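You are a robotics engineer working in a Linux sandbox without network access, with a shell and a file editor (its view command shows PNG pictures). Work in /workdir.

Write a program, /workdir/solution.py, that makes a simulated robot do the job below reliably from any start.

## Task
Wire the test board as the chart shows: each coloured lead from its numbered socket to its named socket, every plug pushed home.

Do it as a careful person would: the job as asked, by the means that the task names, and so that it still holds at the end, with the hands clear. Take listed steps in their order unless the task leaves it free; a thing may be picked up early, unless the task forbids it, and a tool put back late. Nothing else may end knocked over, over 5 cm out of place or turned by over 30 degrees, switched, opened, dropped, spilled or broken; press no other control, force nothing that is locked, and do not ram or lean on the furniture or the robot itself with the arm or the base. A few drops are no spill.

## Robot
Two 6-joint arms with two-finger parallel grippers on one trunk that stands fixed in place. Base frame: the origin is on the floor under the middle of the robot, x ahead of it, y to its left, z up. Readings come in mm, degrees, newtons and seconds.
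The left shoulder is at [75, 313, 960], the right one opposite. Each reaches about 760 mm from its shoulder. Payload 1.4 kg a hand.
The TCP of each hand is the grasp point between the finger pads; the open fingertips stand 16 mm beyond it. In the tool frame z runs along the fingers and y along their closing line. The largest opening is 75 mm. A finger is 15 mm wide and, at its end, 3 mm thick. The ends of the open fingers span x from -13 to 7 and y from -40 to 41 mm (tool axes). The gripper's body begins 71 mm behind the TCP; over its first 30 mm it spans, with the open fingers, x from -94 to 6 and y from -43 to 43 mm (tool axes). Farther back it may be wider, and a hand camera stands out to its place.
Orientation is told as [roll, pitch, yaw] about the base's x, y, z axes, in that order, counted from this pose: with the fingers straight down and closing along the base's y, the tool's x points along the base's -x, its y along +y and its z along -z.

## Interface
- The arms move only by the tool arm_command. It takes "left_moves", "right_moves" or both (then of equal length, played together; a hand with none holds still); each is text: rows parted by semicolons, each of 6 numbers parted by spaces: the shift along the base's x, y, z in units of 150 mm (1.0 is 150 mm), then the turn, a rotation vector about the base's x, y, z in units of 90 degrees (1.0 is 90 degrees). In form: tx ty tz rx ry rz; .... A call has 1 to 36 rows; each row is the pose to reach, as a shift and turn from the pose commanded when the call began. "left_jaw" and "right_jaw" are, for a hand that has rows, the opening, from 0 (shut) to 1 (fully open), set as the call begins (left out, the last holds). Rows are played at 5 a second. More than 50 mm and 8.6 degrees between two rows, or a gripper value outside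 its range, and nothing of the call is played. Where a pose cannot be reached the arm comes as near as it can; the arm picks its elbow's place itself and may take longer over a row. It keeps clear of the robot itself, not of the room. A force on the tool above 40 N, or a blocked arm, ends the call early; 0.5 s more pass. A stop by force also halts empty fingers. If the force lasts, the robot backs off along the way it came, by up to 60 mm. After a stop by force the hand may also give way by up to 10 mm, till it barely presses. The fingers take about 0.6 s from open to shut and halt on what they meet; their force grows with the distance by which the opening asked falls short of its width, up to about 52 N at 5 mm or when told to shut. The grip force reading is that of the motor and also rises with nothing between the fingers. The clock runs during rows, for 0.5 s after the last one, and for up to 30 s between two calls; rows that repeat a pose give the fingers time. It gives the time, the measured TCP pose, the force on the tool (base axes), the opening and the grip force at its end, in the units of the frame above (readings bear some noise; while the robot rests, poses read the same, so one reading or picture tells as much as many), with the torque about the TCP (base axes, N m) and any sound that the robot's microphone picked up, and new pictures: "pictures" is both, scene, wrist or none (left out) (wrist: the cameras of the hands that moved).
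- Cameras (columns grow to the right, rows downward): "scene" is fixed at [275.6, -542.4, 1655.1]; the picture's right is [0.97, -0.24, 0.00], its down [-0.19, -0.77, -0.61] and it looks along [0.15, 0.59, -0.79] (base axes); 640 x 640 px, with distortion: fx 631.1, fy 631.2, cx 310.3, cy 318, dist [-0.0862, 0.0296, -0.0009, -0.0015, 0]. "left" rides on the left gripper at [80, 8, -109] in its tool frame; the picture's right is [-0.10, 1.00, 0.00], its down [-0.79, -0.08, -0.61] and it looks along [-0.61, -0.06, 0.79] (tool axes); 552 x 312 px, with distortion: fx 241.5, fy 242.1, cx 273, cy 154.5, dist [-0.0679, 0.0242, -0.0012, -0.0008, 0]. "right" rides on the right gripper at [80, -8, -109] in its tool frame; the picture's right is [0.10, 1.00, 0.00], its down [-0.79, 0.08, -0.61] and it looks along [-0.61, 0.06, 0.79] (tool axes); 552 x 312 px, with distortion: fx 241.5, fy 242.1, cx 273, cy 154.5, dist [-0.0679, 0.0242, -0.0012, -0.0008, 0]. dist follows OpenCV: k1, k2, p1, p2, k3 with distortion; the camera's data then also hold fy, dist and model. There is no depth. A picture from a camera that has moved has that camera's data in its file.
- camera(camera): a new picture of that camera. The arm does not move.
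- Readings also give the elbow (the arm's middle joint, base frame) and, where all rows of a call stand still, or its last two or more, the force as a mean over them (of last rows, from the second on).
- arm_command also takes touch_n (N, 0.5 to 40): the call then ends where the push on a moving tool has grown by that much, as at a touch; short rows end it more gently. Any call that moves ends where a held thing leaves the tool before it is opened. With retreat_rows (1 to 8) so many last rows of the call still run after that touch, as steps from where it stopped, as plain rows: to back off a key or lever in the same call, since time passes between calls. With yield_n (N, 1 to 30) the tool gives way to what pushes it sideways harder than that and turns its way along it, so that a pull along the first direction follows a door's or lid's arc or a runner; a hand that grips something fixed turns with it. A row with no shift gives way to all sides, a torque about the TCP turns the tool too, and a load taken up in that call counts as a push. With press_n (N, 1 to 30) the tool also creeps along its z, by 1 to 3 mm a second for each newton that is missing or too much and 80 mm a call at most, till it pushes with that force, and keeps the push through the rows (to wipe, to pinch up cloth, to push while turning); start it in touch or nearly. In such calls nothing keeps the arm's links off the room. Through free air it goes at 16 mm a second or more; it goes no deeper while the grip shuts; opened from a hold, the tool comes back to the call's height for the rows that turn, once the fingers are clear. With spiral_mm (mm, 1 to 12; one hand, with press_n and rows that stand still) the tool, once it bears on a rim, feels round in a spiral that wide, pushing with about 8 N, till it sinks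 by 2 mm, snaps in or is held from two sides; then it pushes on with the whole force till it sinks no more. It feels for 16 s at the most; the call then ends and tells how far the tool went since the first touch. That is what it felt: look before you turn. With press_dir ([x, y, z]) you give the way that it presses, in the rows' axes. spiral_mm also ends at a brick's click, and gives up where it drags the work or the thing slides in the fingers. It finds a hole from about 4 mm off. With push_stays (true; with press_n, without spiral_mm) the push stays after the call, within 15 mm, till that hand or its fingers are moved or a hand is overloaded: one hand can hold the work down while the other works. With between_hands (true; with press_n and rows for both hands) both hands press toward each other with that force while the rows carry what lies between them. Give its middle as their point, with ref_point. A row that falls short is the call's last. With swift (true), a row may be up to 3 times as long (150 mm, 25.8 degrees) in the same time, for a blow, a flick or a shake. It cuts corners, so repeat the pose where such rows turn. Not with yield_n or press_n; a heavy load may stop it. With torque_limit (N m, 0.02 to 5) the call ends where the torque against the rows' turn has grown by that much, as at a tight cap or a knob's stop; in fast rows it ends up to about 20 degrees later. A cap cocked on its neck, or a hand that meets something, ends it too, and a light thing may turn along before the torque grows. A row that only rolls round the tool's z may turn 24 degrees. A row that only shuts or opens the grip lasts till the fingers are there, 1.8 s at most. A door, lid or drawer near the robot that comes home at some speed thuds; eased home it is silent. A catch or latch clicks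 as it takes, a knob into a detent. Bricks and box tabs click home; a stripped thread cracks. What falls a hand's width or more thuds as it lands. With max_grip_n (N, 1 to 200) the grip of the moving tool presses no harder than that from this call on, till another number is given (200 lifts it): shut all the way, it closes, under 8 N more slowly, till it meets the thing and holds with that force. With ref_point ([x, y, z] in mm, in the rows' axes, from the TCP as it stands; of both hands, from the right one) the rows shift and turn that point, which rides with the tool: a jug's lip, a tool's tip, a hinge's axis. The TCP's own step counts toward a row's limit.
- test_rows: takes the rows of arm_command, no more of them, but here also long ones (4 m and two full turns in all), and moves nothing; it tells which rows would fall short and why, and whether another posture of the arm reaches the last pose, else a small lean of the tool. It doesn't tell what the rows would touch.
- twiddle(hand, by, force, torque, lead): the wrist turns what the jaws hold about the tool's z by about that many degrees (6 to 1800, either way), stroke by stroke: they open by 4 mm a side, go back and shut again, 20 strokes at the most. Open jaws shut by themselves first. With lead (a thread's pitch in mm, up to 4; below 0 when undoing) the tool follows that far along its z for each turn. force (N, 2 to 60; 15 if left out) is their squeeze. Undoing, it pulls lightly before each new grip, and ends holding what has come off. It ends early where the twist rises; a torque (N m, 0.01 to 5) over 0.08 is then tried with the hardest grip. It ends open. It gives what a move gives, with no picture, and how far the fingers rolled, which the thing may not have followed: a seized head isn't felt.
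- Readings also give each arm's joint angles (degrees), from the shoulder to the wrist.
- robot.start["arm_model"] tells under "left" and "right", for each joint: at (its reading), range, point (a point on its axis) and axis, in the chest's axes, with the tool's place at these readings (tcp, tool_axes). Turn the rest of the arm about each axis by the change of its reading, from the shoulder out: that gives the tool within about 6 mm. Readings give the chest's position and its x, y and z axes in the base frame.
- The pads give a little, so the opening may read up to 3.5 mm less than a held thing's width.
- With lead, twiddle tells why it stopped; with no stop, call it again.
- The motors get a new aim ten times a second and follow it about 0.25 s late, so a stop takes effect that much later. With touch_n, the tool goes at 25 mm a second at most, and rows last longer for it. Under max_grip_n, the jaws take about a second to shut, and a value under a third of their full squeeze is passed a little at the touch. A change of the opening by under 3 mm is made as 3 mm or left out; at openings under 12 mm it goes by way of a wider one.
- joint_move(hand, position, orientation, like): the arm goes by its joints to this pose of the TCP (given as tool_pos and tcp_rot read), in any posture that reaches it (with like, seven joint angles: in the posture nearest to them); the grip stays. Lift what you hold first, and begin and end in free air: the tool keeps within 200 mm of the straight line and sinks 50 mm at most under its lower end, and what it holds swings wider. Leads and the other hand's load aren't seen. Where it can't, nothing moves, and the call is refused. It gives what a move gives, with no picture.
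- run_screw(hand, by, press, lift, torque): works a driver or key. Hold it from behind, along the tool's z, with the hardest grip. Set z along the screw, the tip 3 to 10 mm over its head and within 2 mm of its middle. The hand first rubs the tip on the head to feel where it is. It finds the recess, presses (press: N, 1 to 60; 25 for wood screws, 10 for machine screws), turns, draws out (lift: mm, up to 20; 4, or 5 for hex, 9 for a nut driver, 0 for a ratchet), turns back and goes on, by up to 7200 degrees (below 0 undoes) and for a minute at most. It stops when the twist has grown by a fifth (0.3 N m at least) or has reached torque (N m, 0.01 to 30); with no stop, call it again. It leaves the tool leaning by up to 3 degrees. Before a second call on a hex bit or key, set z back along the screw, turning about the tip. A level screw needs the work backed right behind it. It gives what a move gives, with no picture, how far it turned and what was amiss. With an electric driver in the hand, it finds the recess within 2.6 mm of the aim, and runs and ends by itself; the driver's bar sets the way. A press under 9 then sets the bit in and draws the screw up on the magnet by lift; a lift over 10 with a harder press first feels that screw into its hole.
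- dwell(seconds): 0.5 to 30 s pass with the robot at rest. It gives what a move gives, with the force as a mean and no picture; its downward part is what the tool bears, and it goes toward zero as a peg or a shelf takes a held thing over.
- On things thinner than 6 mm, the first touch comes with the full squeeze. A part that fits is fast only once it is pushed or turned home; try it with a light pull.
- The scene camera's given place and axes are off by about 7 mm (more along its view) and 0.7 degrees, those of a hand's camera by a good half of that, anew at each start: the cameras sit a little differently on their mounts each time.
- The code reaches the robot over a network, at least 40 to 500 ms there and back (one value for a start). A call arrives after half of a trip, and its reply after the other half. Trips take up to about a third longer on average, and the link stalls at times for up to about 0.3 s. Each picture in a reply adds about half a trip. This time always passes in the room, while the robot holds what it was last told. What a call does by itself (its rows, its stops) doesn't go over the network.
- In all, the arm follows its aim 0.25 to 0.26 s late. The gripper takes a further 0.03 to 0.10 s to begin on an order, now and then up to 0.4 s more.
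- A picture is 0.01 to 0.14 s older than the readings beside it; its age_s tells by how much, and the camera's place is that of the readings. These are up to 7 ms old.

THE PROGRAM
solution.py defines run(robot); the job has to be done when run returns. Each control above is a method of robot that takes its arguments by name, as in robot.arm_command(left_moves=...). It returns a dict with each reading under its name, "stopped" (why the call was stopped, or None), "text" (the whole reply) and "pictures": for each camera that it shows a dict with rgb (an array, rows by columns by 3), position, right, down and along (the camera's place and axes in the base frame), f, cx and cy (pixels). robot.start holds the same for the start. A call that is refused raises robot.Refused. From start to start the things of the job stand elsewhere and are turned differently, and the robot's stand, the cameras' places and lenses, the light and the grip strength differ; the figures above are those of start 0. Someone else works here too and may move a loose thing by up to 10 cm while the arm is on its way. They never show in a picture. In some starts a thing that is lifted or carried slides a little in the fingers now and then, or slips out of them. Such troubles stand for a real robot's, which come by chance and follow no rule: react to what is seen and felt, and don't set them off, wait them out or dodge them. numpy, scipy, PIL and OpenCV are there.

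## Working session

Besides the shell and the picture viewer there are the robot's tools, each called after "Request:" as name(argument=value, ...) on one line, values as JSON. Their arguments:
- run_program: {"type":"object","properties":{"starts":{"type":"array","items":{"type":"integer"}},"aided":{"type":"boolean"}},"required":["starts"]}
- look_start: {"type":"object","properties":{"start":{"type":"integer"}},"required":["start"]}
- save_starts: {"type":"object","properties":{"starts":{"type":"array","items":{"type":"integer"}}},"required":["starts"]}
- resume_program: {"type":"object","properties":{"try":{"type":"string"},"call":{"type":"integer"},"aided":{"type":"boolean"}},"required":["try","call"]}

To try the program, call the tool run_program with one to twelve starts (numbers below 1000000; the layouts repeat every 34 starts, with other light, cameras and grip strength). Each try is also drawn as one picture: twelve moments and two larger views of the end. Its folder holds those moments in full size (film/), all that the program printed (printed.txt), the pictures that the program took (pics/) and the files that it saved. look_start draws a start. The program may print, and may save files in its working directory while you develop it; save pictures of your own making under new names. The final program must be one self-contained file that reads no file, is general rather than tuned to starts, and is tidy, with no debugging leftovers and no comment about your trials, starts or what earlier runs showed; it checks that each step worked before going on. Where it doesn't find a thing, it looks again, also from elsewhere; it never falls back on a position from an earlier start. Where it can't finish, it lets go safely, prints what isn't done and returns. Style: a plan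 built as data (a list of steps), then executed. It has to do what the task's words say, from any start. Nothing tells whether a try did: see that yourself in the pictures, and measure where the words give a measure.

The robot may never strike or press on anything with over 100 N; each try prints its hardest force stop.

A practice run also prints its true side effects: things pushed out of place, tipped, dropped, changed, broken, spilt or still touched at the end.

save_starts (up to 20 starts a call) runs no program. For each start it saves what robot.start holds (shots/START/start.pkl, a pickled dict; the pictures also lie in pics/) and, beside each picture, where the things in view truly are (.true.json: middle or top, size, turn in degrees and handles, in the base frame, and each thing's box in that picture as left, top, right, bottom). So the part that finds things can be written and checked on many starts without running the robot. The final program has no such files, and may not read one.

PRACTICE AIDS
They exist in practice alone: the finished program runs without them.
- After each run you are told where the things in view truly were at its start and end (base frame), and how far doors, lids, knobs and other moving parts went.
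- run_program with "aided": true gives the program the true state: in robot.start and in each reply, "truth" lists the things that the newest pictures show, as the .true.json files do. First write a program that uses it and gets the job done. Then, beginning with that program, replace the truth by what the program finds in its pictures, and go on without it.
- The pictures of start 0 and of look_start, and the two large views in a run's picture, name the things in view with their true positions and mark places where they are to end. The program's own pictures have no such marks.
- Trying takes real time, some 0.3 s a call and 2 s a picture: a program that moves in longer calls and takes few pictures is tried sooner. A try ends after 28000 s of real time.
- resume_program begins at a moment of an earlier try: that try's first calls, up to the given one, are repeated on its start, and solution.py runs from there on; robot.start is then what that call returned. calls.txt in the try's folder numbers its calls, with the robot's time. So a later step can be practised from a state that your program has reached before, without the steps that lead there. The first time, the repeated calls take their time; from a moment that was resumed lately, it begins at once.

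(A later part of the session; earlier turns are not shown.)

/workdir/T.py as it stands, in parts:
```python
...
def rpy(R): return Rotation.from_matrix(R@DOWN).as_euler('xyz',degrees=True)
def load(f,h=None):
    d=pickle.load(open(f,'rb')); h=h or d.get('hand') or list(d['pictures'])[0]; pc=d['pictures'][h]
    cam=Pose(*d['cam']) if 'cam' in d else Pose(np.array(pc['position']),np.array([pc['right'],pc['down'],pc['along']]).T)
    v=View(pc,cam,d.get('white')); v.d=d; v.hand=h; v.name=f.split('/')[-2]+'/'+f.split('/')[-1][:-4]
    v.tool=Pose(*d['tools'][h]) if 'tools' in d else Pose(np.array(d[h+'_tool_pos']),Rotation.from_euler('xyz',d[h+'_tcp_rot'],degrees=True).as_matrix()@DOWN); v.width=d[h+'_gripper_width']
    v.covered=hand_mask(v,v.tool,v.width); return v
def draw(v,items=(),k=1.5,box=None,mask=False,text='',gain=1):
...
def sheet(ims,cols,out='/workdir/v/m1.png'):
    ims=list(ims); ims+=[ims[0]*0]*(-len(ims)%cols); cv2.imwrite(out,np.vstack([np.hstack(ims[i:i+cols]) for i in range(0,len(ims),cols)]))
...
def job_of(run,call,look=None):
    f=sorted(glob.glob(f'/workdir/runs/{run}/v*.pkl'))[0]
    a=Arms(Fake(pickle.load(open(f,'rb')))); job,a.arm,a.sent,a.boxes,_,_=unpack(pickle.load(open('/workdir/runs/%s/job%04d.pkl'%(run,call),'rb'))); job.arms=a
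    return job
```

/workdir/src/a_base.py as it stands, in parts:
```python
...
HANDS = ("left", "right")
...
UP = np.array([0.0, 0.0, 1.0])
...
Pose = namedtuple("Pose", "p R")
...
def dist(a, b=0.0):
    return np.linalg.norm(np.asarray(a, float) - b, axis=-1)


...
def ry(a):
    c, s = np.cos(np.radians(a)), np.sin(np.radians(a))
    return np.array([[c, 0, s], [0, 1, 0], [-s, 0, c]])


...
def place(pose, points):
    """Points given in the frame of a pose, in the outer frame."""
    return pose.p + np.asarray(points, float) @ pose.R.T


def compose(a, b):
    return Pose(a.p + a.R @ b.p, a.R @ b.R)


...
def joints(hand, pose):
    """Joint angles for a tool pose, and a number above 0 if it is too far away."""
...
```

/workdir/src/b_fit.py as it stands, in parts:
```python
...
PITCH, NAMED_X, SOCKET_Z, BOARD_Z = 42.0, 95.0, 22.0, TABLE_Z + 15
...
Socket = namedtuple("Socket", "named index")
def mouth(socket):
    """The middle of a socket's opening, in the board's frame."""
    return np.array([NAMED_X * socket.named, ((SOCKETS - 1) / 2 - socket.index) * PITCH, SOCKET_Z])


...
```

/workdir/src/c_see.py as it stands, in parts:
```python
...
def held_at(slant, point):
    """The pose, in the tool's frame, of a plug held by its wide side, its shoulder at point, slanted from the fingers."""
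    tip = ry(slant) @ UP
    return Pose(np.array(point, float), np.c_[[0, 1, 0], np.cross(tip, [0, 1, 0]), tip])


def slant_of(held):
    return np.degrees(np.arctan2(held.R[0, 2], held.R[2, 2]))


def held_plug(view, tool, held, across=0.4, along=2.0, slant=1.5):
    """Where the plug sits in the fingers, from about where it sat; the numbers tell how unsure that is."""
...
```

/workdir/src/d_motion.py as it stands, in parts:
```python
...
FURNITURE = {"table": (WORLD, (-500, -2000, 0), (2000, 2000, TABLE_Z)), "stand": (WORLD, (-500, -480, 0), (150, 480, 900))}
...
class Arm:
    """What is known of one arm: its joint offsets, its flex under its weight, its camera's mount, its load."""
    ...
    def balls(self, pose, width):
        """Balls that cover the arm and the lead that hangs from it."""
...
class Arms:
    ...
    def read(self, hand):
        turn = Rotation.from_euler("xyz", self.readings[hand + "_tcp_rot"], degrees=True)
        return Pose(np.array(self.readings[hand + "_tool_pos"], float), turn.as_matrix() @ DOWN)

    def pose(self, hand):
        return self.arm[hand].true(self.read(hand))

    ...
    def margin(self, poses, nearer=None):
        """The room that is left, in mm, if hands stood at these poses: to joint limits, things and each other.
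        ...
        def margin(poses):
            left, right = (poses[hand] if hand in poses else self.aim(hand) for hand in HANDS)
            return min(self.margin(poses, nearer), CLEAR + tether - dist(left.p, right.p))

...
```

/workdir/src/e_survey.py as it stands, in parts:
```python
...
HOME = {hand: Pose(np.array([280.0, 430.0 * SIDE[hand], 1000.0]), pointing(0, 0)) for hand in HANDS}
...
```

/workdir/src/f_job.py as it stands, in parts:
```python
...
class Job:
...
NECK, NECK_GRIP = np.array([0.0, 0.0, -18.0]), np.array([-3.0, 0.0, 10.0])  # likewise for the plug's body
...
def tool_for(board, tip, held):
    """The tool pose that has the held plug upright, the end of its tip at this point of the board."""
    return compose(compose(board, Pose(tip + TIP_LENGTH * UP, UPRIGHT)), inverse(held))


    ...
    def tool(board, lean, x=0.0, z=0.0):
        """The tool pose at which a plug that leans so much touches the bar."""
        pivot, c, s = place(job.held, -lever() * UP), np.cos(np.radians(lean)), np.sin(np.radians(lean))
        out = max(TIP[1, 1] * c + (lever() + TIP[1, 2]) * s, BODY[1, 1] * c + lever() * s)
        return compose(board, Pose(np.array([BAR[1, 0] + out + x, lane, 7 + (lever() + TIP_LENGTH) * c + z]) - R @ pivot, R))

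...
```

```bash
cd /workdir; for s in 0 30; do echo == $s; ./L 026_start$s 9 . 150; done; echo == 2; ./L 026_start2 28 . 190; echo == 11;  ./L 026_start11 52 . 170
```

```text
== 0
  mv l t 99.8 [281.9, 428.7, 999.2] [0.0, -0.2, 0.2] err [1.9, -1.3, -0.8] F [3.0, 1.32, 1.72] w 75.0  
  mv r t 102.7 [367.4, -178.8, 916.2] [-0.2, 9.8, 21.7] err [-3.9, 0.1, -0.5] F [-3.58, -0.92, -0.85] w 75.0  
  mv r t 107.3 [490.8, -161.7, 917.8] [0.2, 9.9, 104.1] err [-1.1, 0.9, 1.1] F [-6.42, -3.03, -1.24] w 75.0  
  mv r t 112.0 [582.0, -198.9, 904.4] [-0.2, -19.8, 11.4] err [-0.5, -0.7, -1.0] F [-2.07, -0.25, -0.81] w 75.0  
  mv r t 116.2 [278.6, -431.2, 1000.9] [0.1, -0.5, -0.1] err [-1.4, -1.2, 0.9] F [2.96, -1.84, 1.33] w 75.0  
KEEP scanned call 44 real 18:24:19 t 116.2 {}
lying_plugs 1.7s red [(86, [451.0, -218.0, 748.0], 86)]
  mv r t 128.8 [277.5, -431.8, 1000.6] [-0.1, -0.2, -0.2] err [-2.4, -1.9, 0.6] F [1.59, -0.57, 0.62] w 34.4  
  mv r t 132.7 [450.3, -245.0, 826.1] [0.1, -24.6, 85.8] err [0.5, -2.3, 0.7] F [-4.35, 0.14, 0.15] w 34.4  
== 30
  mv r t 82.0 [273.7, -123.5, 915.8] [-0.2, 10.0, 40.0] err [-0.7, -1.1, -0.9] F [-2.93, -1.39, -0.59] w 74.9  
  mv r t 85.6 [393.7, -112.5, 916.2] [0.1, 9.9, 115.5] err [-0.8, 0.3, -0.5] F [1.38, 1.62, -0.32] w 74.9  
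  mv r t 89.8 [519.2, -145.7, 914.8] [-0.2, -10.0, 18.9] err [-0.8, -1.5, 0.3] F [-2.22, -0.55, -0.52] w 74.9  
  mv r t 93.1 [280.1, -430.6, 998.8] [0.2, -0.2, -0.2] err [0.1, -0.6, -1.2] F [-0.62, -0.37, -1.75] w 74.9  
KEEP scanned call 44 real 18:24:13 t 93.1 {}
lying_plugs 1.8s red [(62, [289.0, -27.0, 747.0], 74)]
lying_plugs 1.9s red [(81, [290.0, -28.0, 746.0], 74)]
  mv r t 105.6 [279.9, -430.4, 999.6] [-0.0, -0.2, -0.2] err [-0.1, -0.4, -0.4] F [1.38, -0.83, -0.01] w 34.2  
  mv r t 109.3 [271.5, -65.7, 811.2] [-0.6, -45.8, 62.1] err [0.8, -1.2, -1.2] F [-0.33, -0.12, 2.64] w 34.2  
== 2
  mv r t 144.6 [369.9, 31.3, 1288.9] [178.4, -85.2, -130.8] err [-0.1, 1.3, -1.1] F [1.7, 1.18, 0.81] w 15.4  
  mv l t 144.6 [287.6, 79.1, 967.1] [9.6, -72.3, -42.2] err [-0.7, 0.0, 0.8] F [1.21, -1.75, -0.93] w 40.0  
  mv l t 146.9 [337.2, 106.8, 960.4] [0.5, -70.0, -67.0] err [0.6, -0.2, -0.4] F [-1.35, -0.24, -0.84] w 40.0  
  look l 27 [('red plug', [373.0, 35.0, 1292.0], -43.0, 168), ('red plug', [370.0, 23.0, 934.0], 142.0, 3)]
hanging_plug 0.1s 1 exp [370.2, 28.3, 932.8] 69.41 [375.1, 24.8, 934.8] wide 2.89 lean 3.44
  look l 28 [('red plug', [373.0, 35.0, 1292.0], -43.0, 168), ('red plug', [370.0, 23.0, 934.0], 142.0, 3)]
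hanging_plug 0.1s 1 exp [370.2, 28.3, 932.8] 70.08 [375.2, 25.9, 935.2] wide -36.17 lean 3.46
  mv l t 149.6 [319.3, 59.3, 953.5] [0.8, -69.8, -33.3] err [-3.2, 0.6, -1.0] F [-0.59, 1.12, -1.6] w 40.0  
  look l 29 [('red plug', [373.0, 35.0, 1292.0], -43.0, 168), ('red plug', [370.0, 23.0, 934.0], 142.0, 3)]
hanging_plug 0.3s 2 exp [375.2, 25.9, 935.2] 61.58 [375.2, 29.2, 936.5] wide -34.09 lean 4.72
  mv r t 153.3 [370.7, 30.0, 1287.1] [175.3, -85.2, -88.8] err [0.7, 0.0, -2.9] F [-3.97, -1.56, -3.39] w 15.4  
  mv l t 153.3 [361.8, 126.1, 977.6] [11.0, -67.2, -94.0] err [-0.1, 0.8, -0.0] F [-2.92, -1.18, -1.01] w 40.0  
  mv l t 155.7 [316.3, 96.7, 965.1] [-0.3, -69.9, -47.2] err [-0.2, 0.9, 0.6] F [1.38, -1.05, 1.24] w 40.0  
  look l 30 [('red plug', [365.0, 36.0, 1290.0], -4.0, 167), ('red plug', [370.0, 24.0, 931.0], -179.0, 3)]
hanging_plug 0.1s 1 exp [374.5, 32.8, 936.5] 69.63 [375.7, 29.6, 933.0] wide 14.96 lean 4.37
  look l 31 [('red plug', [365.0, 36.0, 1290.0], -4.0, 167), ('red plug', [370.0, 24.0, 931.0], -179.0, 3)]
hanging_plug 0.1s 1 exp [374.5, 32.8, 936.5] 72.5 [376.2, 29.1, 932.9] wide 4.34 lean 4.46
  mv l t 158.3 [369.8, 89.8, 952.3] [1.3, -70.1, -83.5] err [1.8, -0.9, 0.0] F [-2.77, 0.0, -0.64] w 40.0  
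  look l 32 [('red plug', [365.0, 36.0, 1290.0], -4.0, 167), ('red plug', [370.0, 24.0, 932.0], -179.0, 3)]
hanging_plug 0.3s 2 exp [376.2, 29.1, 932.9] 66.74 [372.9, 34.3, 932.0] wide 3.28 lean 10.4
  mv l t 160.1 [367.5, 93.0, 971.0] [5.0, -60.2, -91.2] err [-0.3, -2.1, 0.6] F [-3.25, 0.74, -0.52] w 40.0  
  mv l t 161.6 [369.9, 66.6, 954.3] [5.4, -60.0, -91.7] err [-0.1, -0.9, -0.0] F [-0.13, 0.91, 2.03] w 40.0  
  look l 33 [('red plug', [365.0, 36.0, 1290.0], -4.0, 167), ('red plug', [370.0, 24.0, 932.0], -179.0, 3)]
  mv l t 163.3 [370.3, 44.6, 940.8] [5.6, -57.8, -92.6] err [-1.2, 0.5, 0.1] F [-2.94, 1.93, -0.32] w 40.0  
  mv l t 164.5 [371.6, 43.1, 940.9] [5.8, -57.5, -92.2] err [-0.9, 0.3, 0.3] F [-2.02, 1.6, 0.28] w 40.0  
  mv l t 169.0 [372.6, 43.5, 941.2] [5.9, -57.6, -92.1] err [0.2, 0.7, 0.7] F [-0.17, 0.27, 0.09] w 15.7  
  mv l t 175.5 [370.3, 45.8, 1076.0] [-66.5, -4.0, 33.6] err [-21.1, 9.5, -170.4] F [-3.2, 1.1, -4.5] w 15.7 stopped in row 24 (left hand): the force on the tool passed its limit at 40 N (th
  mv r t 175.5 [359.9, 14.3, 1098.7] [74.7, 30.8, -6.2] err [15.2, 12.4, 112.0] F [-0.3, -1.6, 2.5] w 15.4 stopped in row 24 (left hand): the force on the tool passed its limit at 40 N (the 
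== 11
  mv r t 183.4 [239.6, 3.9, 1003.4] [-0.2, -70.0, 12.3] err [-0.6, 1.0, -0.2] F [0.86, -2.91, -0.98] w 40.2  
  look r 33 [('red plug', [362.0, 5.0, 1047.0], 31.0, 4), ('red plug', [377.0, 21.0, 1287.0], 64.0, 104)]
hanging_plug 0.2s 1 exp [370.0, 30.0, 958.5] 38.57 [365.1, 1.4, 957.8] wide -59.78 lean 12.37
  look r 34 [('red plug', [362.0, 5.0, 1047.0], 31.0, 4), ('red plug', [377.0, 21.0, 1287.0], 64.0, 104)]
hanging_plug 0.2s 1 exp [370.0, 30.0, 958.5] 37.75 [368.0, 2.3, 958.2] wide -30.98 lean 8.6
  mv r t 186.6 [325.6, -43.4, 977.6] [0.7, -70.1, 45.9] err [0.1, -0.4, -0.0] F [0.08, -0.9, 1.14] w 40.2  
  look r 35 [('red plug', [362.0, 5.0, 1047.0], 31.0, 4), ('red plug', [377.0, 21.0, 1287.0], 64.0, 104)]
hanging_plug 0.2s 2 exp [368.0, 2.3, 958.2] NONE
  mv r t 188.9 [323.3, -114.1, 1008.4] [-0.2, -70.0, 71.6] err [0.6, -0.3, -2.0] F [-1.44, 0.04, -1.75] w 40.2  
  look r 36 [('red plug', [362.0, 5.0, 1047.0], 31.0, 4), ('red plug', [377.0, 21.0, 1288.0], 64.0, 104)]
hanging_plug 0.2s 1 exp [370.0, 30.0, 958.5] 110.82 [366.3, 6.2, 1050.2] wide 30.37 lean 1.27
  look r 37 [('red plug', [362.0, 5.0, 1047.0], 31.0, 4), ('red plug', [377.0, 21.0, 1288.0], 64.0, 104)]
hanging_plug 0.3s 1 exp [370.0, 30.0, 958.5] 110.86 [365.9, 5.0, 1049.8] wide 32.06 lean 0.62
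  mv r t 191.9 [323.4, -40.9, 1068.1] [-0.5, -70.4, 47.4] err [-0.0, -0.6, -1.1] F [-1.85, -1.53, -2.4] w 40.2  
  look r 38 [('red plug', [362.0, 5.0, 1047.0], 31.0, 4), ('red plug', [377.0, 21.0, 1288.0], 65.0, 104)]
hanging_plug 0.3s 2 exp [365.9, 5.0, 1049.8] 107.02 [364.6, -1.3, 1049.0] wide 29.8 lean 3.47
  mv r t 193.8 [323.8, -47.0, 1107.8] [-7.6, -75.2, 57.0] err [-0.4, -0.9, -0.5] F [-0.39, 0.64, -2.52] w 40.2  
  mv r t 195.3 [342.7, -23.6, 1098.5] [-7.7, -74.6, 57.5] err [-1.6, -1.0, -1.7] F [-1.32, -2.43, -2.12] w 40.2  
  look r 39 [('red plug', [362.0, 5.0, 1047.0], 31.0, 4), ('red plug', [377.0, 21.0, 1288.0], 65.0, 104)]
  mv r t 197.0 [363.0, -0.7, 1092.9] [-6.7, -74.0, 58.3] err [0.2, -0.6, -1.9] F [-2.35, -1.97, -2.24] w 40.2  
  mv r t 198.2 [361.6, -1.3, 1093.9] [-8.2, -74.5, 60.0] err [0.4, -0.8, -1.2] F [2.93, 2.24, 2.1] w 40.2  
  mv r t 201.8 [361.7, -0.4, 1095.1] [-8.7, -74.8, 60.3] err [0.5, 0.1, 0.1] F [0.39, 0.28, -0.02] w 2.7  
KEEP shared call 103 real 18:25:45 t 201.8 {'left': 'body', 'right': 'cable'}
  mv l t 207.3 [417.8, 199.9, 847.1] [-0.5, -34.8, -1.1] err [-0.3, -0.3, 1.5] F [0.18, 0.33, 1.99] w 15.9  
  mv r t 207.3 [380.6, 98.3, 947.7] [1.4, -77.2, 69.5] err [-0.9, -2.1, -2.3] F [-2.88, -3.42, 0.86] w 2.7  
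  look l 40 [('red plug', [385.0, 106.0, 900.0], 80.0, 8), ('red plug', [416.0, 206.0, 837.0], -90.0, 39)]
held_plug 0.0s 69.29 [11.7, -0.2, 16.6] slant 72.32 lean 37.5 centre [424.6, 199.4, 835.9]
  mv l t 209.4 [416.9, 199.9, 788.0] [-0.2, -35.1, -1.5] err [-0.5, -0.9, -0.1] F [0.49, 0.56, 1.65] w 15.9  
  mv l t 212.7 [401.4, 201.1, 797.1] [0.4, -37.4, -2.0] err [9.3, -1.4, 3.8] F [5.08, -0.23, -1.83] w 15.9  
  look l 41 [('red plug', [385.0, 106.0, 900.0], 79.0, 8), ('red plug', [404.0, 208.0, 786.0], -90.0, 19)]
on_board 0.0s tip [27.2, 147.4, 9.7] slant 35.0
  mv l t 214.6 [410.1, 200.6, 819.9] [0.7, -34.9, -1.9] err [-0.4, 0.3, 0.0] F [0.61, -0.28, -2.37] w 15.9  
  look l 42 [('red plug', [384.0, 106.0, 900.0], 71.0, 7), ('red plug', [412.0, 206.0, 809.0], -90.0, 22)]
held_plug 0.1s 41.45 [9.2, -0.2, 20.1] slant 56.48 lean 21.58 centre [418.3, 200.3, 808.9]
  mv l t 216.3 [411.6, 202.4, 793.7] [0.5, -34.8, -1.5] err [0.1, 0.9, 1.3] F [-0.08, -0.47, 1.95] w 15.9  
  mv l t 217.4 [411.6, 201.7, 791.8] [0.6, -34.8, -1.6] err [0.2, 0.9, 0.5] F [-0.34, 0.18, 1.81] w 15.9  
  mv l t 220.8 [393.2, 199.8, 797.4] [-0.4, -38.0, -1.0] err [10.9, -1.4, 3.7] F [4.48, -0.26, 0.03] w 15.9  
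  look l 43 [('red plug', [385.0, 107.0, 900.0], 82.0, 8), ('red plug', [400.0, 207.0, 787.0], -90.0, 7)]
on_board 0.0s tip [19.8, 145.9, 11.0] slant 35.0
  mv l t 222.6 [402.8, 200.3, 817.9] [0.6, -34.8, -1.7] err [0.2, -0.0, -1.0] F [0.04, -0.14, -2.47] w 15.9  
  look l 44 [('red plug', [384.0, 106.0, 900.0], 73.0, 7), ('red plug', [407.0, 206.0, 806.0], -90.0, 16)]
held_plug 0.0s 44.75 [4.6, -0.3, 26.0] slant 49.47 lean 14.65 centre [416.7, 199.8, 805.1]
  mv l t 224.3 [402.9, 203.0, 796.2] [0.5, -34.7, -1.6] err [-1.9, 1.1, 1.2] F [-0.38, -0.73, 2.13] w 15.9  
  mv l t 225.4 [404.4, 201.2, 794.0] [0.6, -34.7, -1.7] err [-2.1, 0.2, 0.1] F [-2.83, 1.15, 1.42] w 15.9  
  mv l t 228.8 [382.8, 201.4, 800.5] [-0.5, -37.8, -1.1] err [9.1, -1.1, 4.7] F [4.63, -0.5, -2.21] w 15.9  
  look l 45 [('red plug', [385.0, 107.0, 900.0], 86.0, 8), ('red plug', [395.0, 207.0, 790.0], -90.0, 8)]
on_board 0.0s tip [14.4, 146.7, 12.5] slant 35.0
  mv l t 230.7 [392.6, 202.2, 820.3] [0.5, -34.8, -1.7] err [0.6, 1.2, -0.5] F [-0.35, -0.37, -2.95] w 15.9  
  look l 46 [('red plug', [385.0, 107.0, 900.0], 80.0, 8), ('red plug', [404.0, 207.0, 808.0], -91.0, 3)]
held_plug 0.0s 41.15 [-3.1, -0.4, 34.1] slant 49.0 lean 14.2 centre [417.4, 201.2, 805.2]
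  mv l t 232.3 [394.1, 204.1, 797.2] [0.6, -34.7, -1.7] err [-0.2, 1.1, -0.1] F [0.75, -0.85, 0.53] w 15.9  
  mv l t 234.1 [359.8, 201.9, 797.9] [-0.3, -35.0, -1.5] err [3.9, -0.9, -0.3] F [-1.5, 1.9, -1.1] w 0.0 stopped in row 6 (left hand): the held thing left the tool; the c
```

```bash
cd /workdir; cat > t.py <<'EOF'
exec(open('T.py').read())
ims=[]
for n in (40,41,42,43,44,46):
    v=load(f'runs/026_start11/v{n:03d}.pkl')
    tr=[t for t in v.d['truth'] if t['name']=='red plug' and t['centre'][2]<860][0]
    best=None
    for s in (35,50,65):
        held=held_at(s,np.array([-3,0,10])+18*ry(s)@UP)
        p=held_plug(v,v.tool,held,across=4,along=4,slant=10)
        print(n,s,'sup %.0f'%p.support,p.pose.p,'slant %.1f'%slant_of(p.pose),'centre',place(compose(v.tool,p.pose),[0,0,-11.5]),'truth',tr['centre'],tr['tilt']-rpy(v.tool.R)[1])
        if best is None or p.support>best.support: best=p
    ims.append(draw(v,[(plug_model,compose(v.tool,best.pose))],k=3,box=(220,70,350,200)))
sheet(ims,3)
EOF
python3 t.py
```

```text
40 35 sup 35 [ 6.5 -0.6 23. ] slant 36.0 centre [425.8 199.2 836.1] truth [416.0, 206.0, 837.0] 73.81890748837223
40 50 sup 66 [11.3 -0.2 17.3] slant 71.4 centre [425.2 199.4 835.7] truth [416.0, 206.0, 837.0] 73.81890748837223
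40 65 sup 69 [11.6 -0.2 16.8] slant 72.1 centre [424.7 199.4 835.9] truth [416.0, 206.0, 837.0] 73.81890748837223
41 35 sup 38 [ 5.3 -0.4 24.6] slant 47.1 centre [414.1 200.4 785.7] truth [404.0, 208.0, 786.0] 56.44894157755336
41 50 sup 44 [10.1 -0.2 19.1] slant 59.4 centre [409.3 200.7 786.4] truth [404.0, 208.0, 786.0] 56.44894157755336
41 65 sup 44 [10.5 -0.2 18.7] slant 60.7 centre [409.1 200.7 786.4] truth [404.0, 208.0, 786.0] 56.44894157755336
42 35 sup 42 [ 6.  -0.4 23.8] slant 47.7 centre [421.4 200.1 808.2] truth [412.0, 206.0, 809.0] 56.91217594669769
42 50 sup 45 [ 9.  -0.2 20.5] slant 57.2 centre [418.9 200.3 808.6] truth [412.0, 206.0, 809.0] 56.91217594669769
42 65 sup 44 [ 9.4 -0.2 20. ] slant 58.5 centre [418.5 200.3 808.7] truth [412.0, 206.0, 809.0] 56.91217594669769
43 35 sup 34 [ 4.2 -0.2 25.2] slant 45.9 centre [407.  199.2 786.3] truth [400.0, 207.0, 787.0] 44.980634354843595
43 50 sup 33 [ 4.6 -0.2 24.7] slant 47.0 centre [406.6 199.2 786.5] truth [400.0, 207.0, 787.0] 44.980634354843595
43 65 sup 35 [ 8.1 -0.1 18.3] slant 69.8 centre [404.2 199.2 787.7] truth [400.0, 207.0, 787.0] 44.980634354843595
44 35 sup 47 [ 7.6 -0.1 22.1] slant 55.4 centre [413.2 200.  806.2] truth [407.0, 206.0, 806.0] 50.82651631864815
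44 50 sup 49 [ 8.1 -0.1 21.5] slant 57.3 centre [412.7 200.  806.3] truth [407.0, 206.0, 806.0] 50.82651631864815
44 65 sup 48 [ 8.7 -0.  20.7] slant 59.0 centre [412.2 200.1 806.5] truth [407.0, 206.0, 806.0] 50.82651631864815
46 35 sup 35 [ 0.2 -0.2 29.4] slant 52.1 centre [412.6 201.5 806.9] truth [404.0, 207.0, 808.0] 37.83609569130634
46 50 sup 35 [ 6.7 -0.5 20. ] slant 60.9 centre [403.6 201.6 810.3] truth [404.0, 207.0, 808.0] 37.83609569130634
46 65 sup 37 [10.  -0.3 16.5] slant 69.2 centre [400.3 201.8 810.4] truth [404.0, 207.0, 808.0] 37.83609569130634
```

View /workdir/v/m1.png

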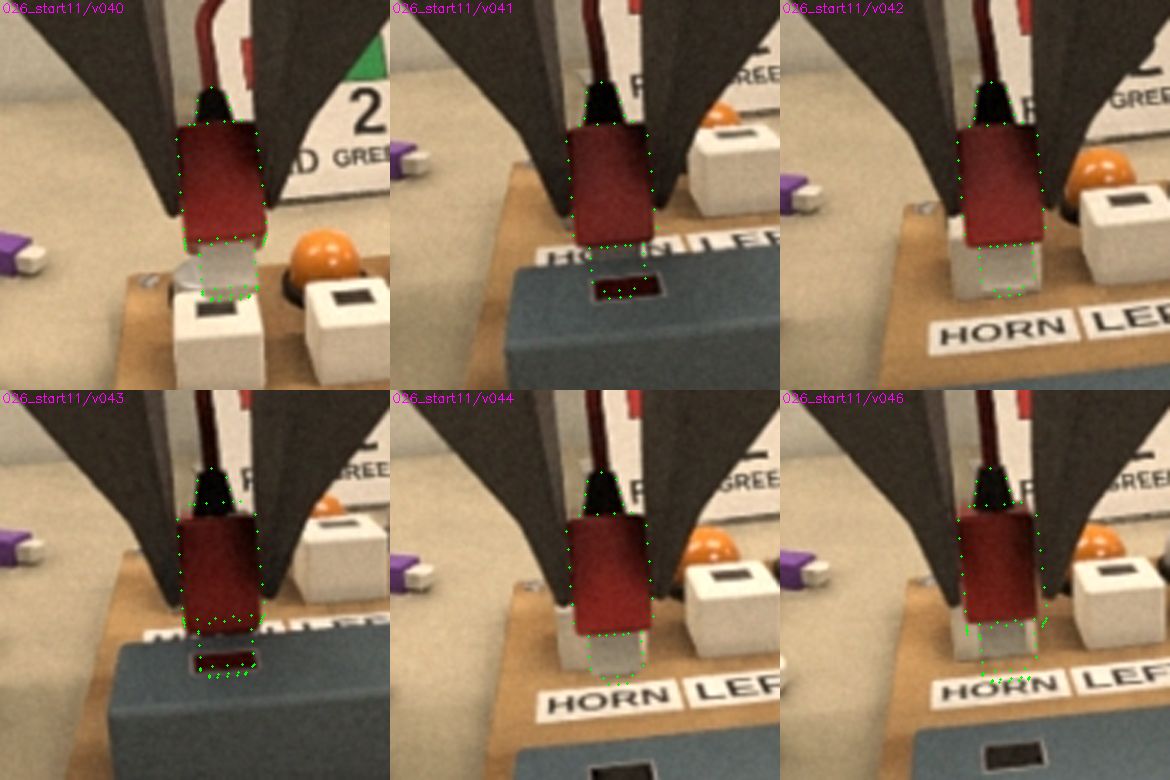

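```bash
cd /workdir; cat > t.py <<'EOF'
exec(open('T.py').read())
job=job_of('025_start0',63); arms=job.arms
B=np.load('boards.npy'); print(B.shape, B[:2])
for h in HANDS: arms.readings[h+'_gripper_width']=15; arms.arm[h].hanging=0; arms.arm[h].offset=np.zeros(6); arms.sent[h]=HOME[h]
arms.boxes=dict(FURNITURE)
order=np.argsort(B[:,0])
for slant in (35,55):
  held=held_at(slant,NECK_GRIP+18*ry(slant)@UP)
  print('slant',slant)
  for i in list(order[:4])+list(order[-4:])+[B[:,1].argmin(),B[:,1].argmax()]:
    b=Pose(np.r_[B[i,:2],BOARD_Z],np.eye(3)); out=[]
    for h in HANDS:
        r=[]
        for named in (0,1):
            for k in range(8):
                ps=[tool_for(b,mouth(Socket(named,k))+z*UP,held) for z in (-10,35)]
                r.append(int(min(min(arms.margin({h:p},dict(table=30)) for p in ps),99)))
        out.append(' '.join('%3d'%max(x,-9) for x in np.minimum(r[:8],r[8:])))
    print('%2d'%i,B[i,:2].round(),' | '.join(out))
EOF
python3 t.py
```

```text
(34, 3) [[484.  52.  -1.]
 [404.  94.   1.]]
slant 35
 4 [340. 176.]  12  12  12  12  12  12  12  12 |  -9  -9  -9  -9  12  12  12  12
26 [364. 164.]  12  12  12  12  12  12  12  12 |  -9  -9  -9  -9  -9  12  12  12
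11 [366.  62.]  12  12  12  12  12  12  12  12 |  -9  -9  12  12  12  12  12  12
 9 [366.  -2.]  12  12  12  12  12  12  12  -9 |  -9  12  12  12  12  12  12  12
 0 [484.  52.]  12  12  12  12  12  12  -9  -9 |  -9  -9  -9  -9  12  12  12  12
14 [484. 170.]  12  12  12  12  12  12  12  12 |  -9  -9  -9  -9  -9  -9  -9  12
22 [490.  18.]  12  12  12  12  12  -9  -9  -9 |  -9  -9  -9  -9  12  12  12  12
10 [496.  16.]  12  12  12  12  12  -9  -9  -9 |  -9  -9  -9  -9  12  12  12  12
17 [420. -50.]  12  12  12  12  12  -9  -9  -9 |  12  12  12  12  12  12  12  12
 4 [340. 176.]  12  12  12  12  12  12  12  12 |  -9  -9  -9  -9  12  12  12  12
slant 55
 4 [340. 176.]  -9  -9  -8  -5  -1   2   5   7 |  -9  -9  -9   7   7   7   7   7
26 [364. 164.]   5   6   8  12  12  12  12  12 |  -9  -9  -9  12  12  12  12  12
11 [366.  62.]  11  12  12  12  12  12  12  12 |  -9  12  12  12  12  12  12  12
 9 [366.  -2.]  12  12  12  12  12  12  12  12 |  12  12  12  12  12  12  12  12
 0 [484.  52.]  12  12  12  12  12  12  12  12 |  -9  -9  12  12  12  12  12  12
14 [484. 170.]  12  12  12  12  12  12  12  12 |  -9  -9  -9  -9  -9  12  12  12
22 [490.  18.]  12  12  12  12  12  12  12  -9 |  -9  -9  12  12  12  12  12  12
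10 [496.  16.]  12  12  12  12  12  12  12  -9 |  -9  -9  12  12  12  12  12  12
17 [420. -50.]  12  12  12  12  12  12  12  -9 |  12  12  12  12  12  12  12  12
 4 [340. 176.]  -9  -9  -8  -5  -1   2   5   7 |  -9  -9  -9   7   7   7   7   7
```

```bash
cd /workdir; cat > t.py <<'EOF'
exec(open('T.py').read())
B=np.load('boards.npy'); print(np.sort(B[:,0]).round())
a=Arm('left')
for slant in (52,55):
  held=held_at(slant,NECK_GRIP+18*ry(slant)@UP)
  for i in (4,26):
    b=Pose(np.r_[B[i,:2],BOARD_Z],np.eye(3))
    for k in (0,2,4):
        p=tool_for(b,mouth(Socket(0,k))-10*UP,held); bl=a.balls(p,15)
        d=dist(bl[:,:3],np.clip(bl[:,:3],(-500,-480,0),(150,480,900)))-bl[:,3]; j=np.argsort(d)[:3]
        print(slant,i,k,p.p,joints('left',p)[0],[(int(x),bl[x].round().tolist(),int(d[x])) for x in j[:2]])
EOF
python3 t.py; python3 - <<'EOF'
import cv2,numpy as np
cv2.imwrite('/workdir/v/m1.png',np.hstack([cv2.imread('/workdir/shots/%d/pics/000_scene.png'%s) for s in (4,26)]))
EOF
```

```text
[340. 364. 366. 366. 370. 370. 376. 378. 378. 394. 398. 404. 408. 412. 412. 420. 420. 420. 424. 424. 426. 426. 428. 436. 446. 464. 470. 474. 476. 480. 484. 484. 490.
 496.]
52 4 0 [330.3 323.  798.8] [ -7.9   3.9 173.3 -48.9  83.8  -4.9] [(33, [198.0, 319.0, 959.0, 75.0], 0), (18, [179.0, 323.0, 800.0, 22.0], 7)]
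52 4 2 [330.3 239.  798.8] [ 20.1   4.8 170.9 -46.  105.7  12.7] [(33, [200.0, 249.0, 960.0, 75.0], 2), (18, [179.0, 239.0, 800.0, 22.0], 7)]
52 4 4 [330.3 155.  798.8] [ 41.1  10.3 159.6 -33.9 121.2  28.2] [(18, [179.0, 155.0, 800.0, 22.0], 7), (33, [207.0, 172.0, 962.0, 75.0], 9)]
52 26 0 [354.3 311.  798.8] [ -3.3   7.7 168.3 -47.9  87.4  -2. ] [(21, [80.0, 301.0, 960.0, 48.0], 12), (33, [221.0, 309.0, 959.0, 75.0], 17)]
52 26 2 [354.3 227.  798.8] [ 21.    9.1 164.9 -44.1 106.4  13.3] [(21, [79.0, 293.0, 960.0, 48.0], 12), (33, [224.0, 237.0, 960.0, 75.0], 19)]
52 26 4 [354.3 143.  798.8] [ 39.5  14.3 153.7 -32.7 120.1  26.9] [(21, [75.0, 287.0, 960.0, 48.0], 12), (33, [230.0, 160.0, 962.0, 75.0], 26)]
55 4 0 [330.1 323.  798.3] [ -8.2   8.4 175.8 -58.9  83.3  -4.7] [(33, [189.0, 319.0, 951.0, 75.0], -10), (18, [179.0, 323.0, 792.0, 22.0], 7)]
55 4 2 [330.1 239.  798.3] [ 21.    8.6 173.3 -55.1 107.1  12.4] [(33, [191.0, 250.0, 952.0, 75.0], -8), (18, [179.0, 239.0, 792.0, 22.0], 7)]
55 4 4 [330.1 155.  798.3] [ 42.3  12.3 161.7 -40.5 123.5  27.6] [(33, [199.0, 173.0, 955.0, 75.0], -1), (18, [179.0, 155.0, 792.0, 22.0], 7)]
55 26 0 [354.1 311.  798.3] [ -3.4  11.1 170.8 -56.8  87.2  -2. ] [(33, [213.0, 309.0, 951.0, 75.0], 5), (21, [80.0, 301.0, 960.0, 48.0], 12)]
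55 26 2 [354.1 227.  798.3] [ 21.7  11.9 167.3 -52.1 107.7  12.9] [(33, [216.0, 238.0, 952.0, 75.0], 8), (21, [79.0, 293.0, 960.0, 48.0], 12)]
55 26 4 [354.1 143.  798.3] [ 40.6  15.9 155.9 -39.1 122.2  26.2] [(21, [75.0, 287.0, 960.0, 48.0], 12), (33, [222.0, 161.0, 955.0, 75.0], 15)]
```

View /workdir/v/m1.png

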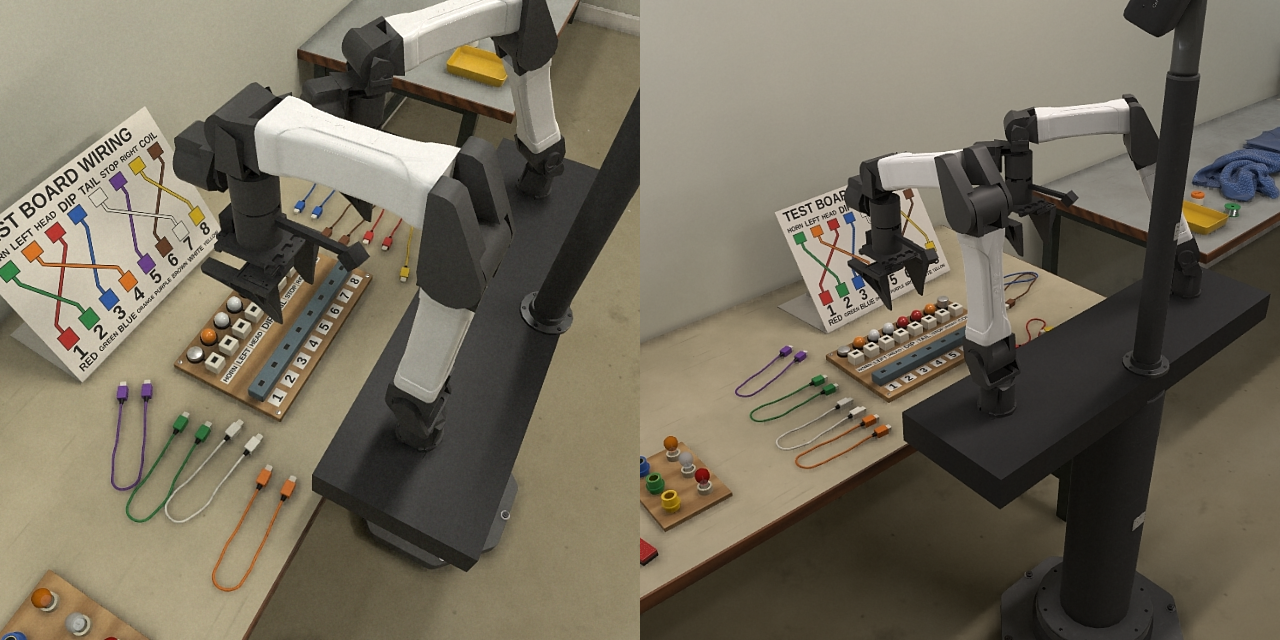

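```bash
cd /workdir; cat > t.py <<'EOF'
exec(open('T.py').read())
ims=[]
for r,n in (('026_start0',-1),('026_start30',-1)):
    v=load(sorted(glob.glob(f'runs/{r}/v*.pkl'))[n]); ims.append(draw(v,k=1.15,mask=True))
for n in (33,36): ims.append(draw(load(f'runs/026_start11/v{n:03d}.pkl'),k=1.15))
sheet(ims,2)
EOF
python3 t.py; grep -n -B12 'look r 33' runs/026_start11/log.txt | cut -c1-130 | head -14; ls runs/026_start11/film
```

```text
114-  mv r t 168.4 [369.0, 5.5, 974.9] [0.2, 65.6, -75.1] err [-0.9, 0.5, 1.4] F [0.76, 0.24, 1.9] w 50.1  
115-  mv r t 169.4 [380.0, -34.0, 991.4] [-0.3, 64.9, -75.7] err [-0.3, 0.5, -1.2] F [-4.9, 0.1, -0.8] w 50.1  
116-  mv r t 170.4 [380.1, -34.1, 991.4] [-0.3, 64.8, -75.8] err [-0.2, 0.4, -1.1] F [-1.19, -0.13, 0.28] w 40.2  
117-  mv r t 177.9 [353.3, -82.9, 995.2] [0.9, -69.5, 80.6] err [-0.4, -0.3, -1.6] F [3.63, 0.74, 0.84] w 40.2  
118-  look r 30 [('red plug', [362.0, 5.0, 1046.0], 31.0, 4), ('red plug', [378.0, 21.0, 1287.0], 64.0, 104)]
119-hanging_plug 0.2s 1 exp [370.0, 30.0, 958.5] 28.86 [373.9, 30.0, 928.0] wide -4.94 lean 68.23
120-  look r 31 [('red plug', [362.0, 5.0, 1046.0], 31.0, 4), ('red plug', [378.0, 21.0, 1287.0], 64.0, 104)]
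121-hanging_plug 0.1s 1 exp [370.0, 30.0, 958.5] 29.84 [374.2, 30.4, 927.9] wide -5.18 lean 68.16
122-  mv r t 180.9 [331.4, -15.2, 947.4] [-0.0, -69.7, 47.0] err [-0.3, -0.4, 0.1] F [0.0, -0.22, 2.02] w 40.2  
123-  look r 32 [('red plug', [362.0, 5.0, 1046.0], 31.0, 4), ('red plug', [377.0, 21.0, 1287.0], 64.0, 104)]
124-hanging_plug 0.2s 2 exp [374.2, 30.4, 927.9] NONE
125-  mv r t 183.4 [239.6, 3.9, 1003.4] [-0.2, -70.0, 12.3] err [-0.6, 1.0, -0.2] F [0.86, -2.91, -0.98] w 40.2  
126:  look r 33 [('red plug', [362.0, 5.0, 1047.0], 31.0, 4), ('red plug', [377.0, 21.0, 1287.0], 64.0, 104)]
00_0s.png
01_13s.png
02_38s.png
03_51s.png
04_74s.png
05_87s.png
06_115s.png
07_136s.png
08_163s.png
09_187s.png
10_221s.png
11_234s.png
```

View /workdir/v/m1.png

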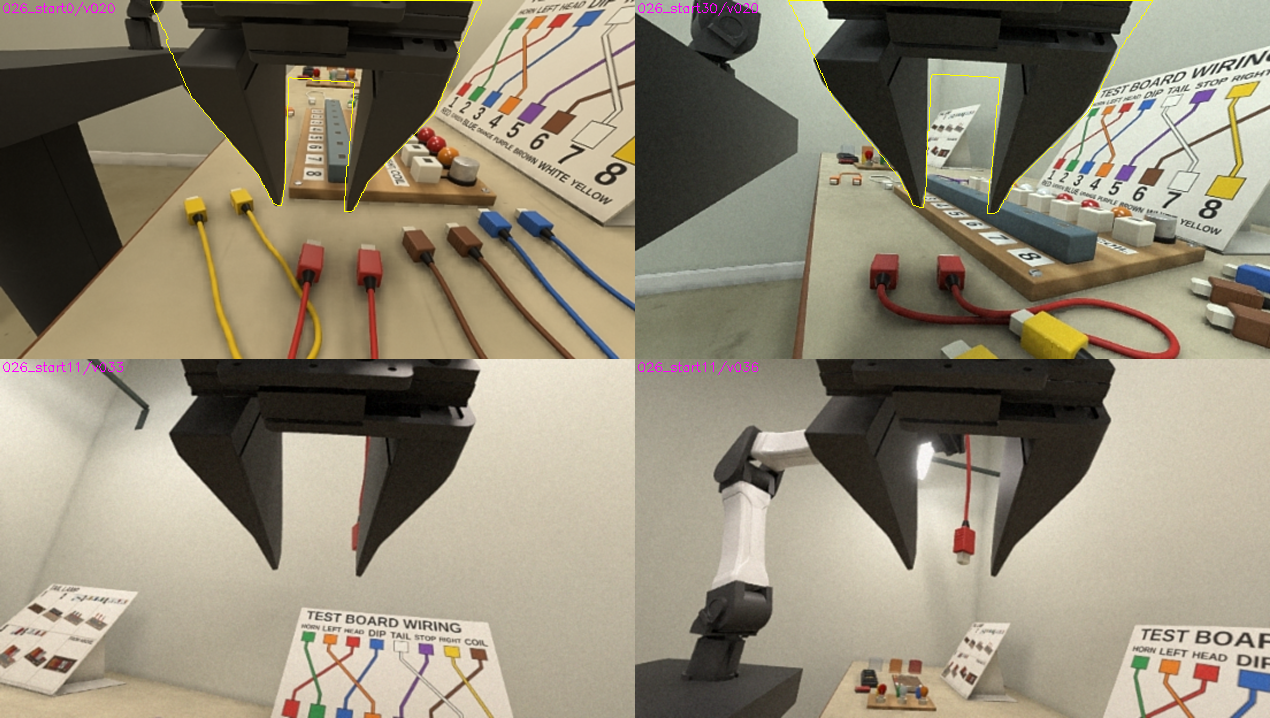

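```bash
cd /workdir; python3 - <<'EOF'
import cv2,numpy as np
f=['026_start11/film/08_163s','026_start11/film/09_187s','026_start2/film/'+sorted(__import__('os').listdir('/workdir/runs/026_start2/film'))[-1][:-4]]
cv2.imwrite('/workdir/v/m1.png',np.hstack([cv2.resize(cv2.imread('/workdir/runs/%s.png'%s),(480,480)) for s in f]))
EOF
grep -B9 'mv r t 169.4' runs/026_start11/log.txt | cut -c1-130
```

```text
  look l 29 [('red plug', [365.0, 49.0, 1290.0], -2.0, 159), ('red plug', [370.0, 30.0, 934.0], -176.0, 3)]
  mv l t 152.4 [368.9, 37.1, 941.4] [4.7, -67.4, -94.2] err [-1.7, -0.2, 0.6] F [-2.28, 1.03, 0.85] w 39.9  
  mv l t 153.5 [369.4, 36.5, 940.1] [4.5, -67.4, -94.1] err [-2.4, 0.4, -0.4] F [-3.18, 1.21, 0.41] w 39.9  
  mv l t 158.1 [371.5, 36.1, 940.0] [4.4, -67.2, -93.8] err [-0.2, -0.0, -0.4] F [0.25, 0.09, 0.18] w 15.9  
  mv l t 162.8 [350.7, 33.7, 1104.7] [-67.4, -39.2, 16.2] err [0.0, 1.0, -2.4] F [0.3, 0.8, -2.3] w 15.9  
  mv r t 162.8 [382.2, 16.3, 1075.1] [72.9, 3.2, 2.1] err [0.7, 0.9, 1.0] F [0.4, -0.9, -0.5] w 15.3  
  mv l t 166.7 [374.2, 26.6, 1245.7] [-85.5, 13.2, 49.7] err [4.2, -3.4, -44.3] F [-3.26, 3.09, -13.13] w 15.9  
  mv r t 166.7 [367.3, 6.8, 997.4] [5.6, 71.3, -68.2] err [-2.7, 1.8, 23.9] F [-2.99, 0.1, 9.33] w 15.3  
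  mv r t 168.4 [369.0, 5.5, 974.9] [0.2, 65.6, -75.1] err [-0.9, 0.5, 1.4] F [0.76, 0.24, 1.9] w 50.1  
  mv r t 169.4 [380.0, -34.0, 991.4] [-0.3, 64.9, -75.7] err [-0.3, 0.5, -1.2] F [-4.9, 0.1, -0.8] w 50.1  
```

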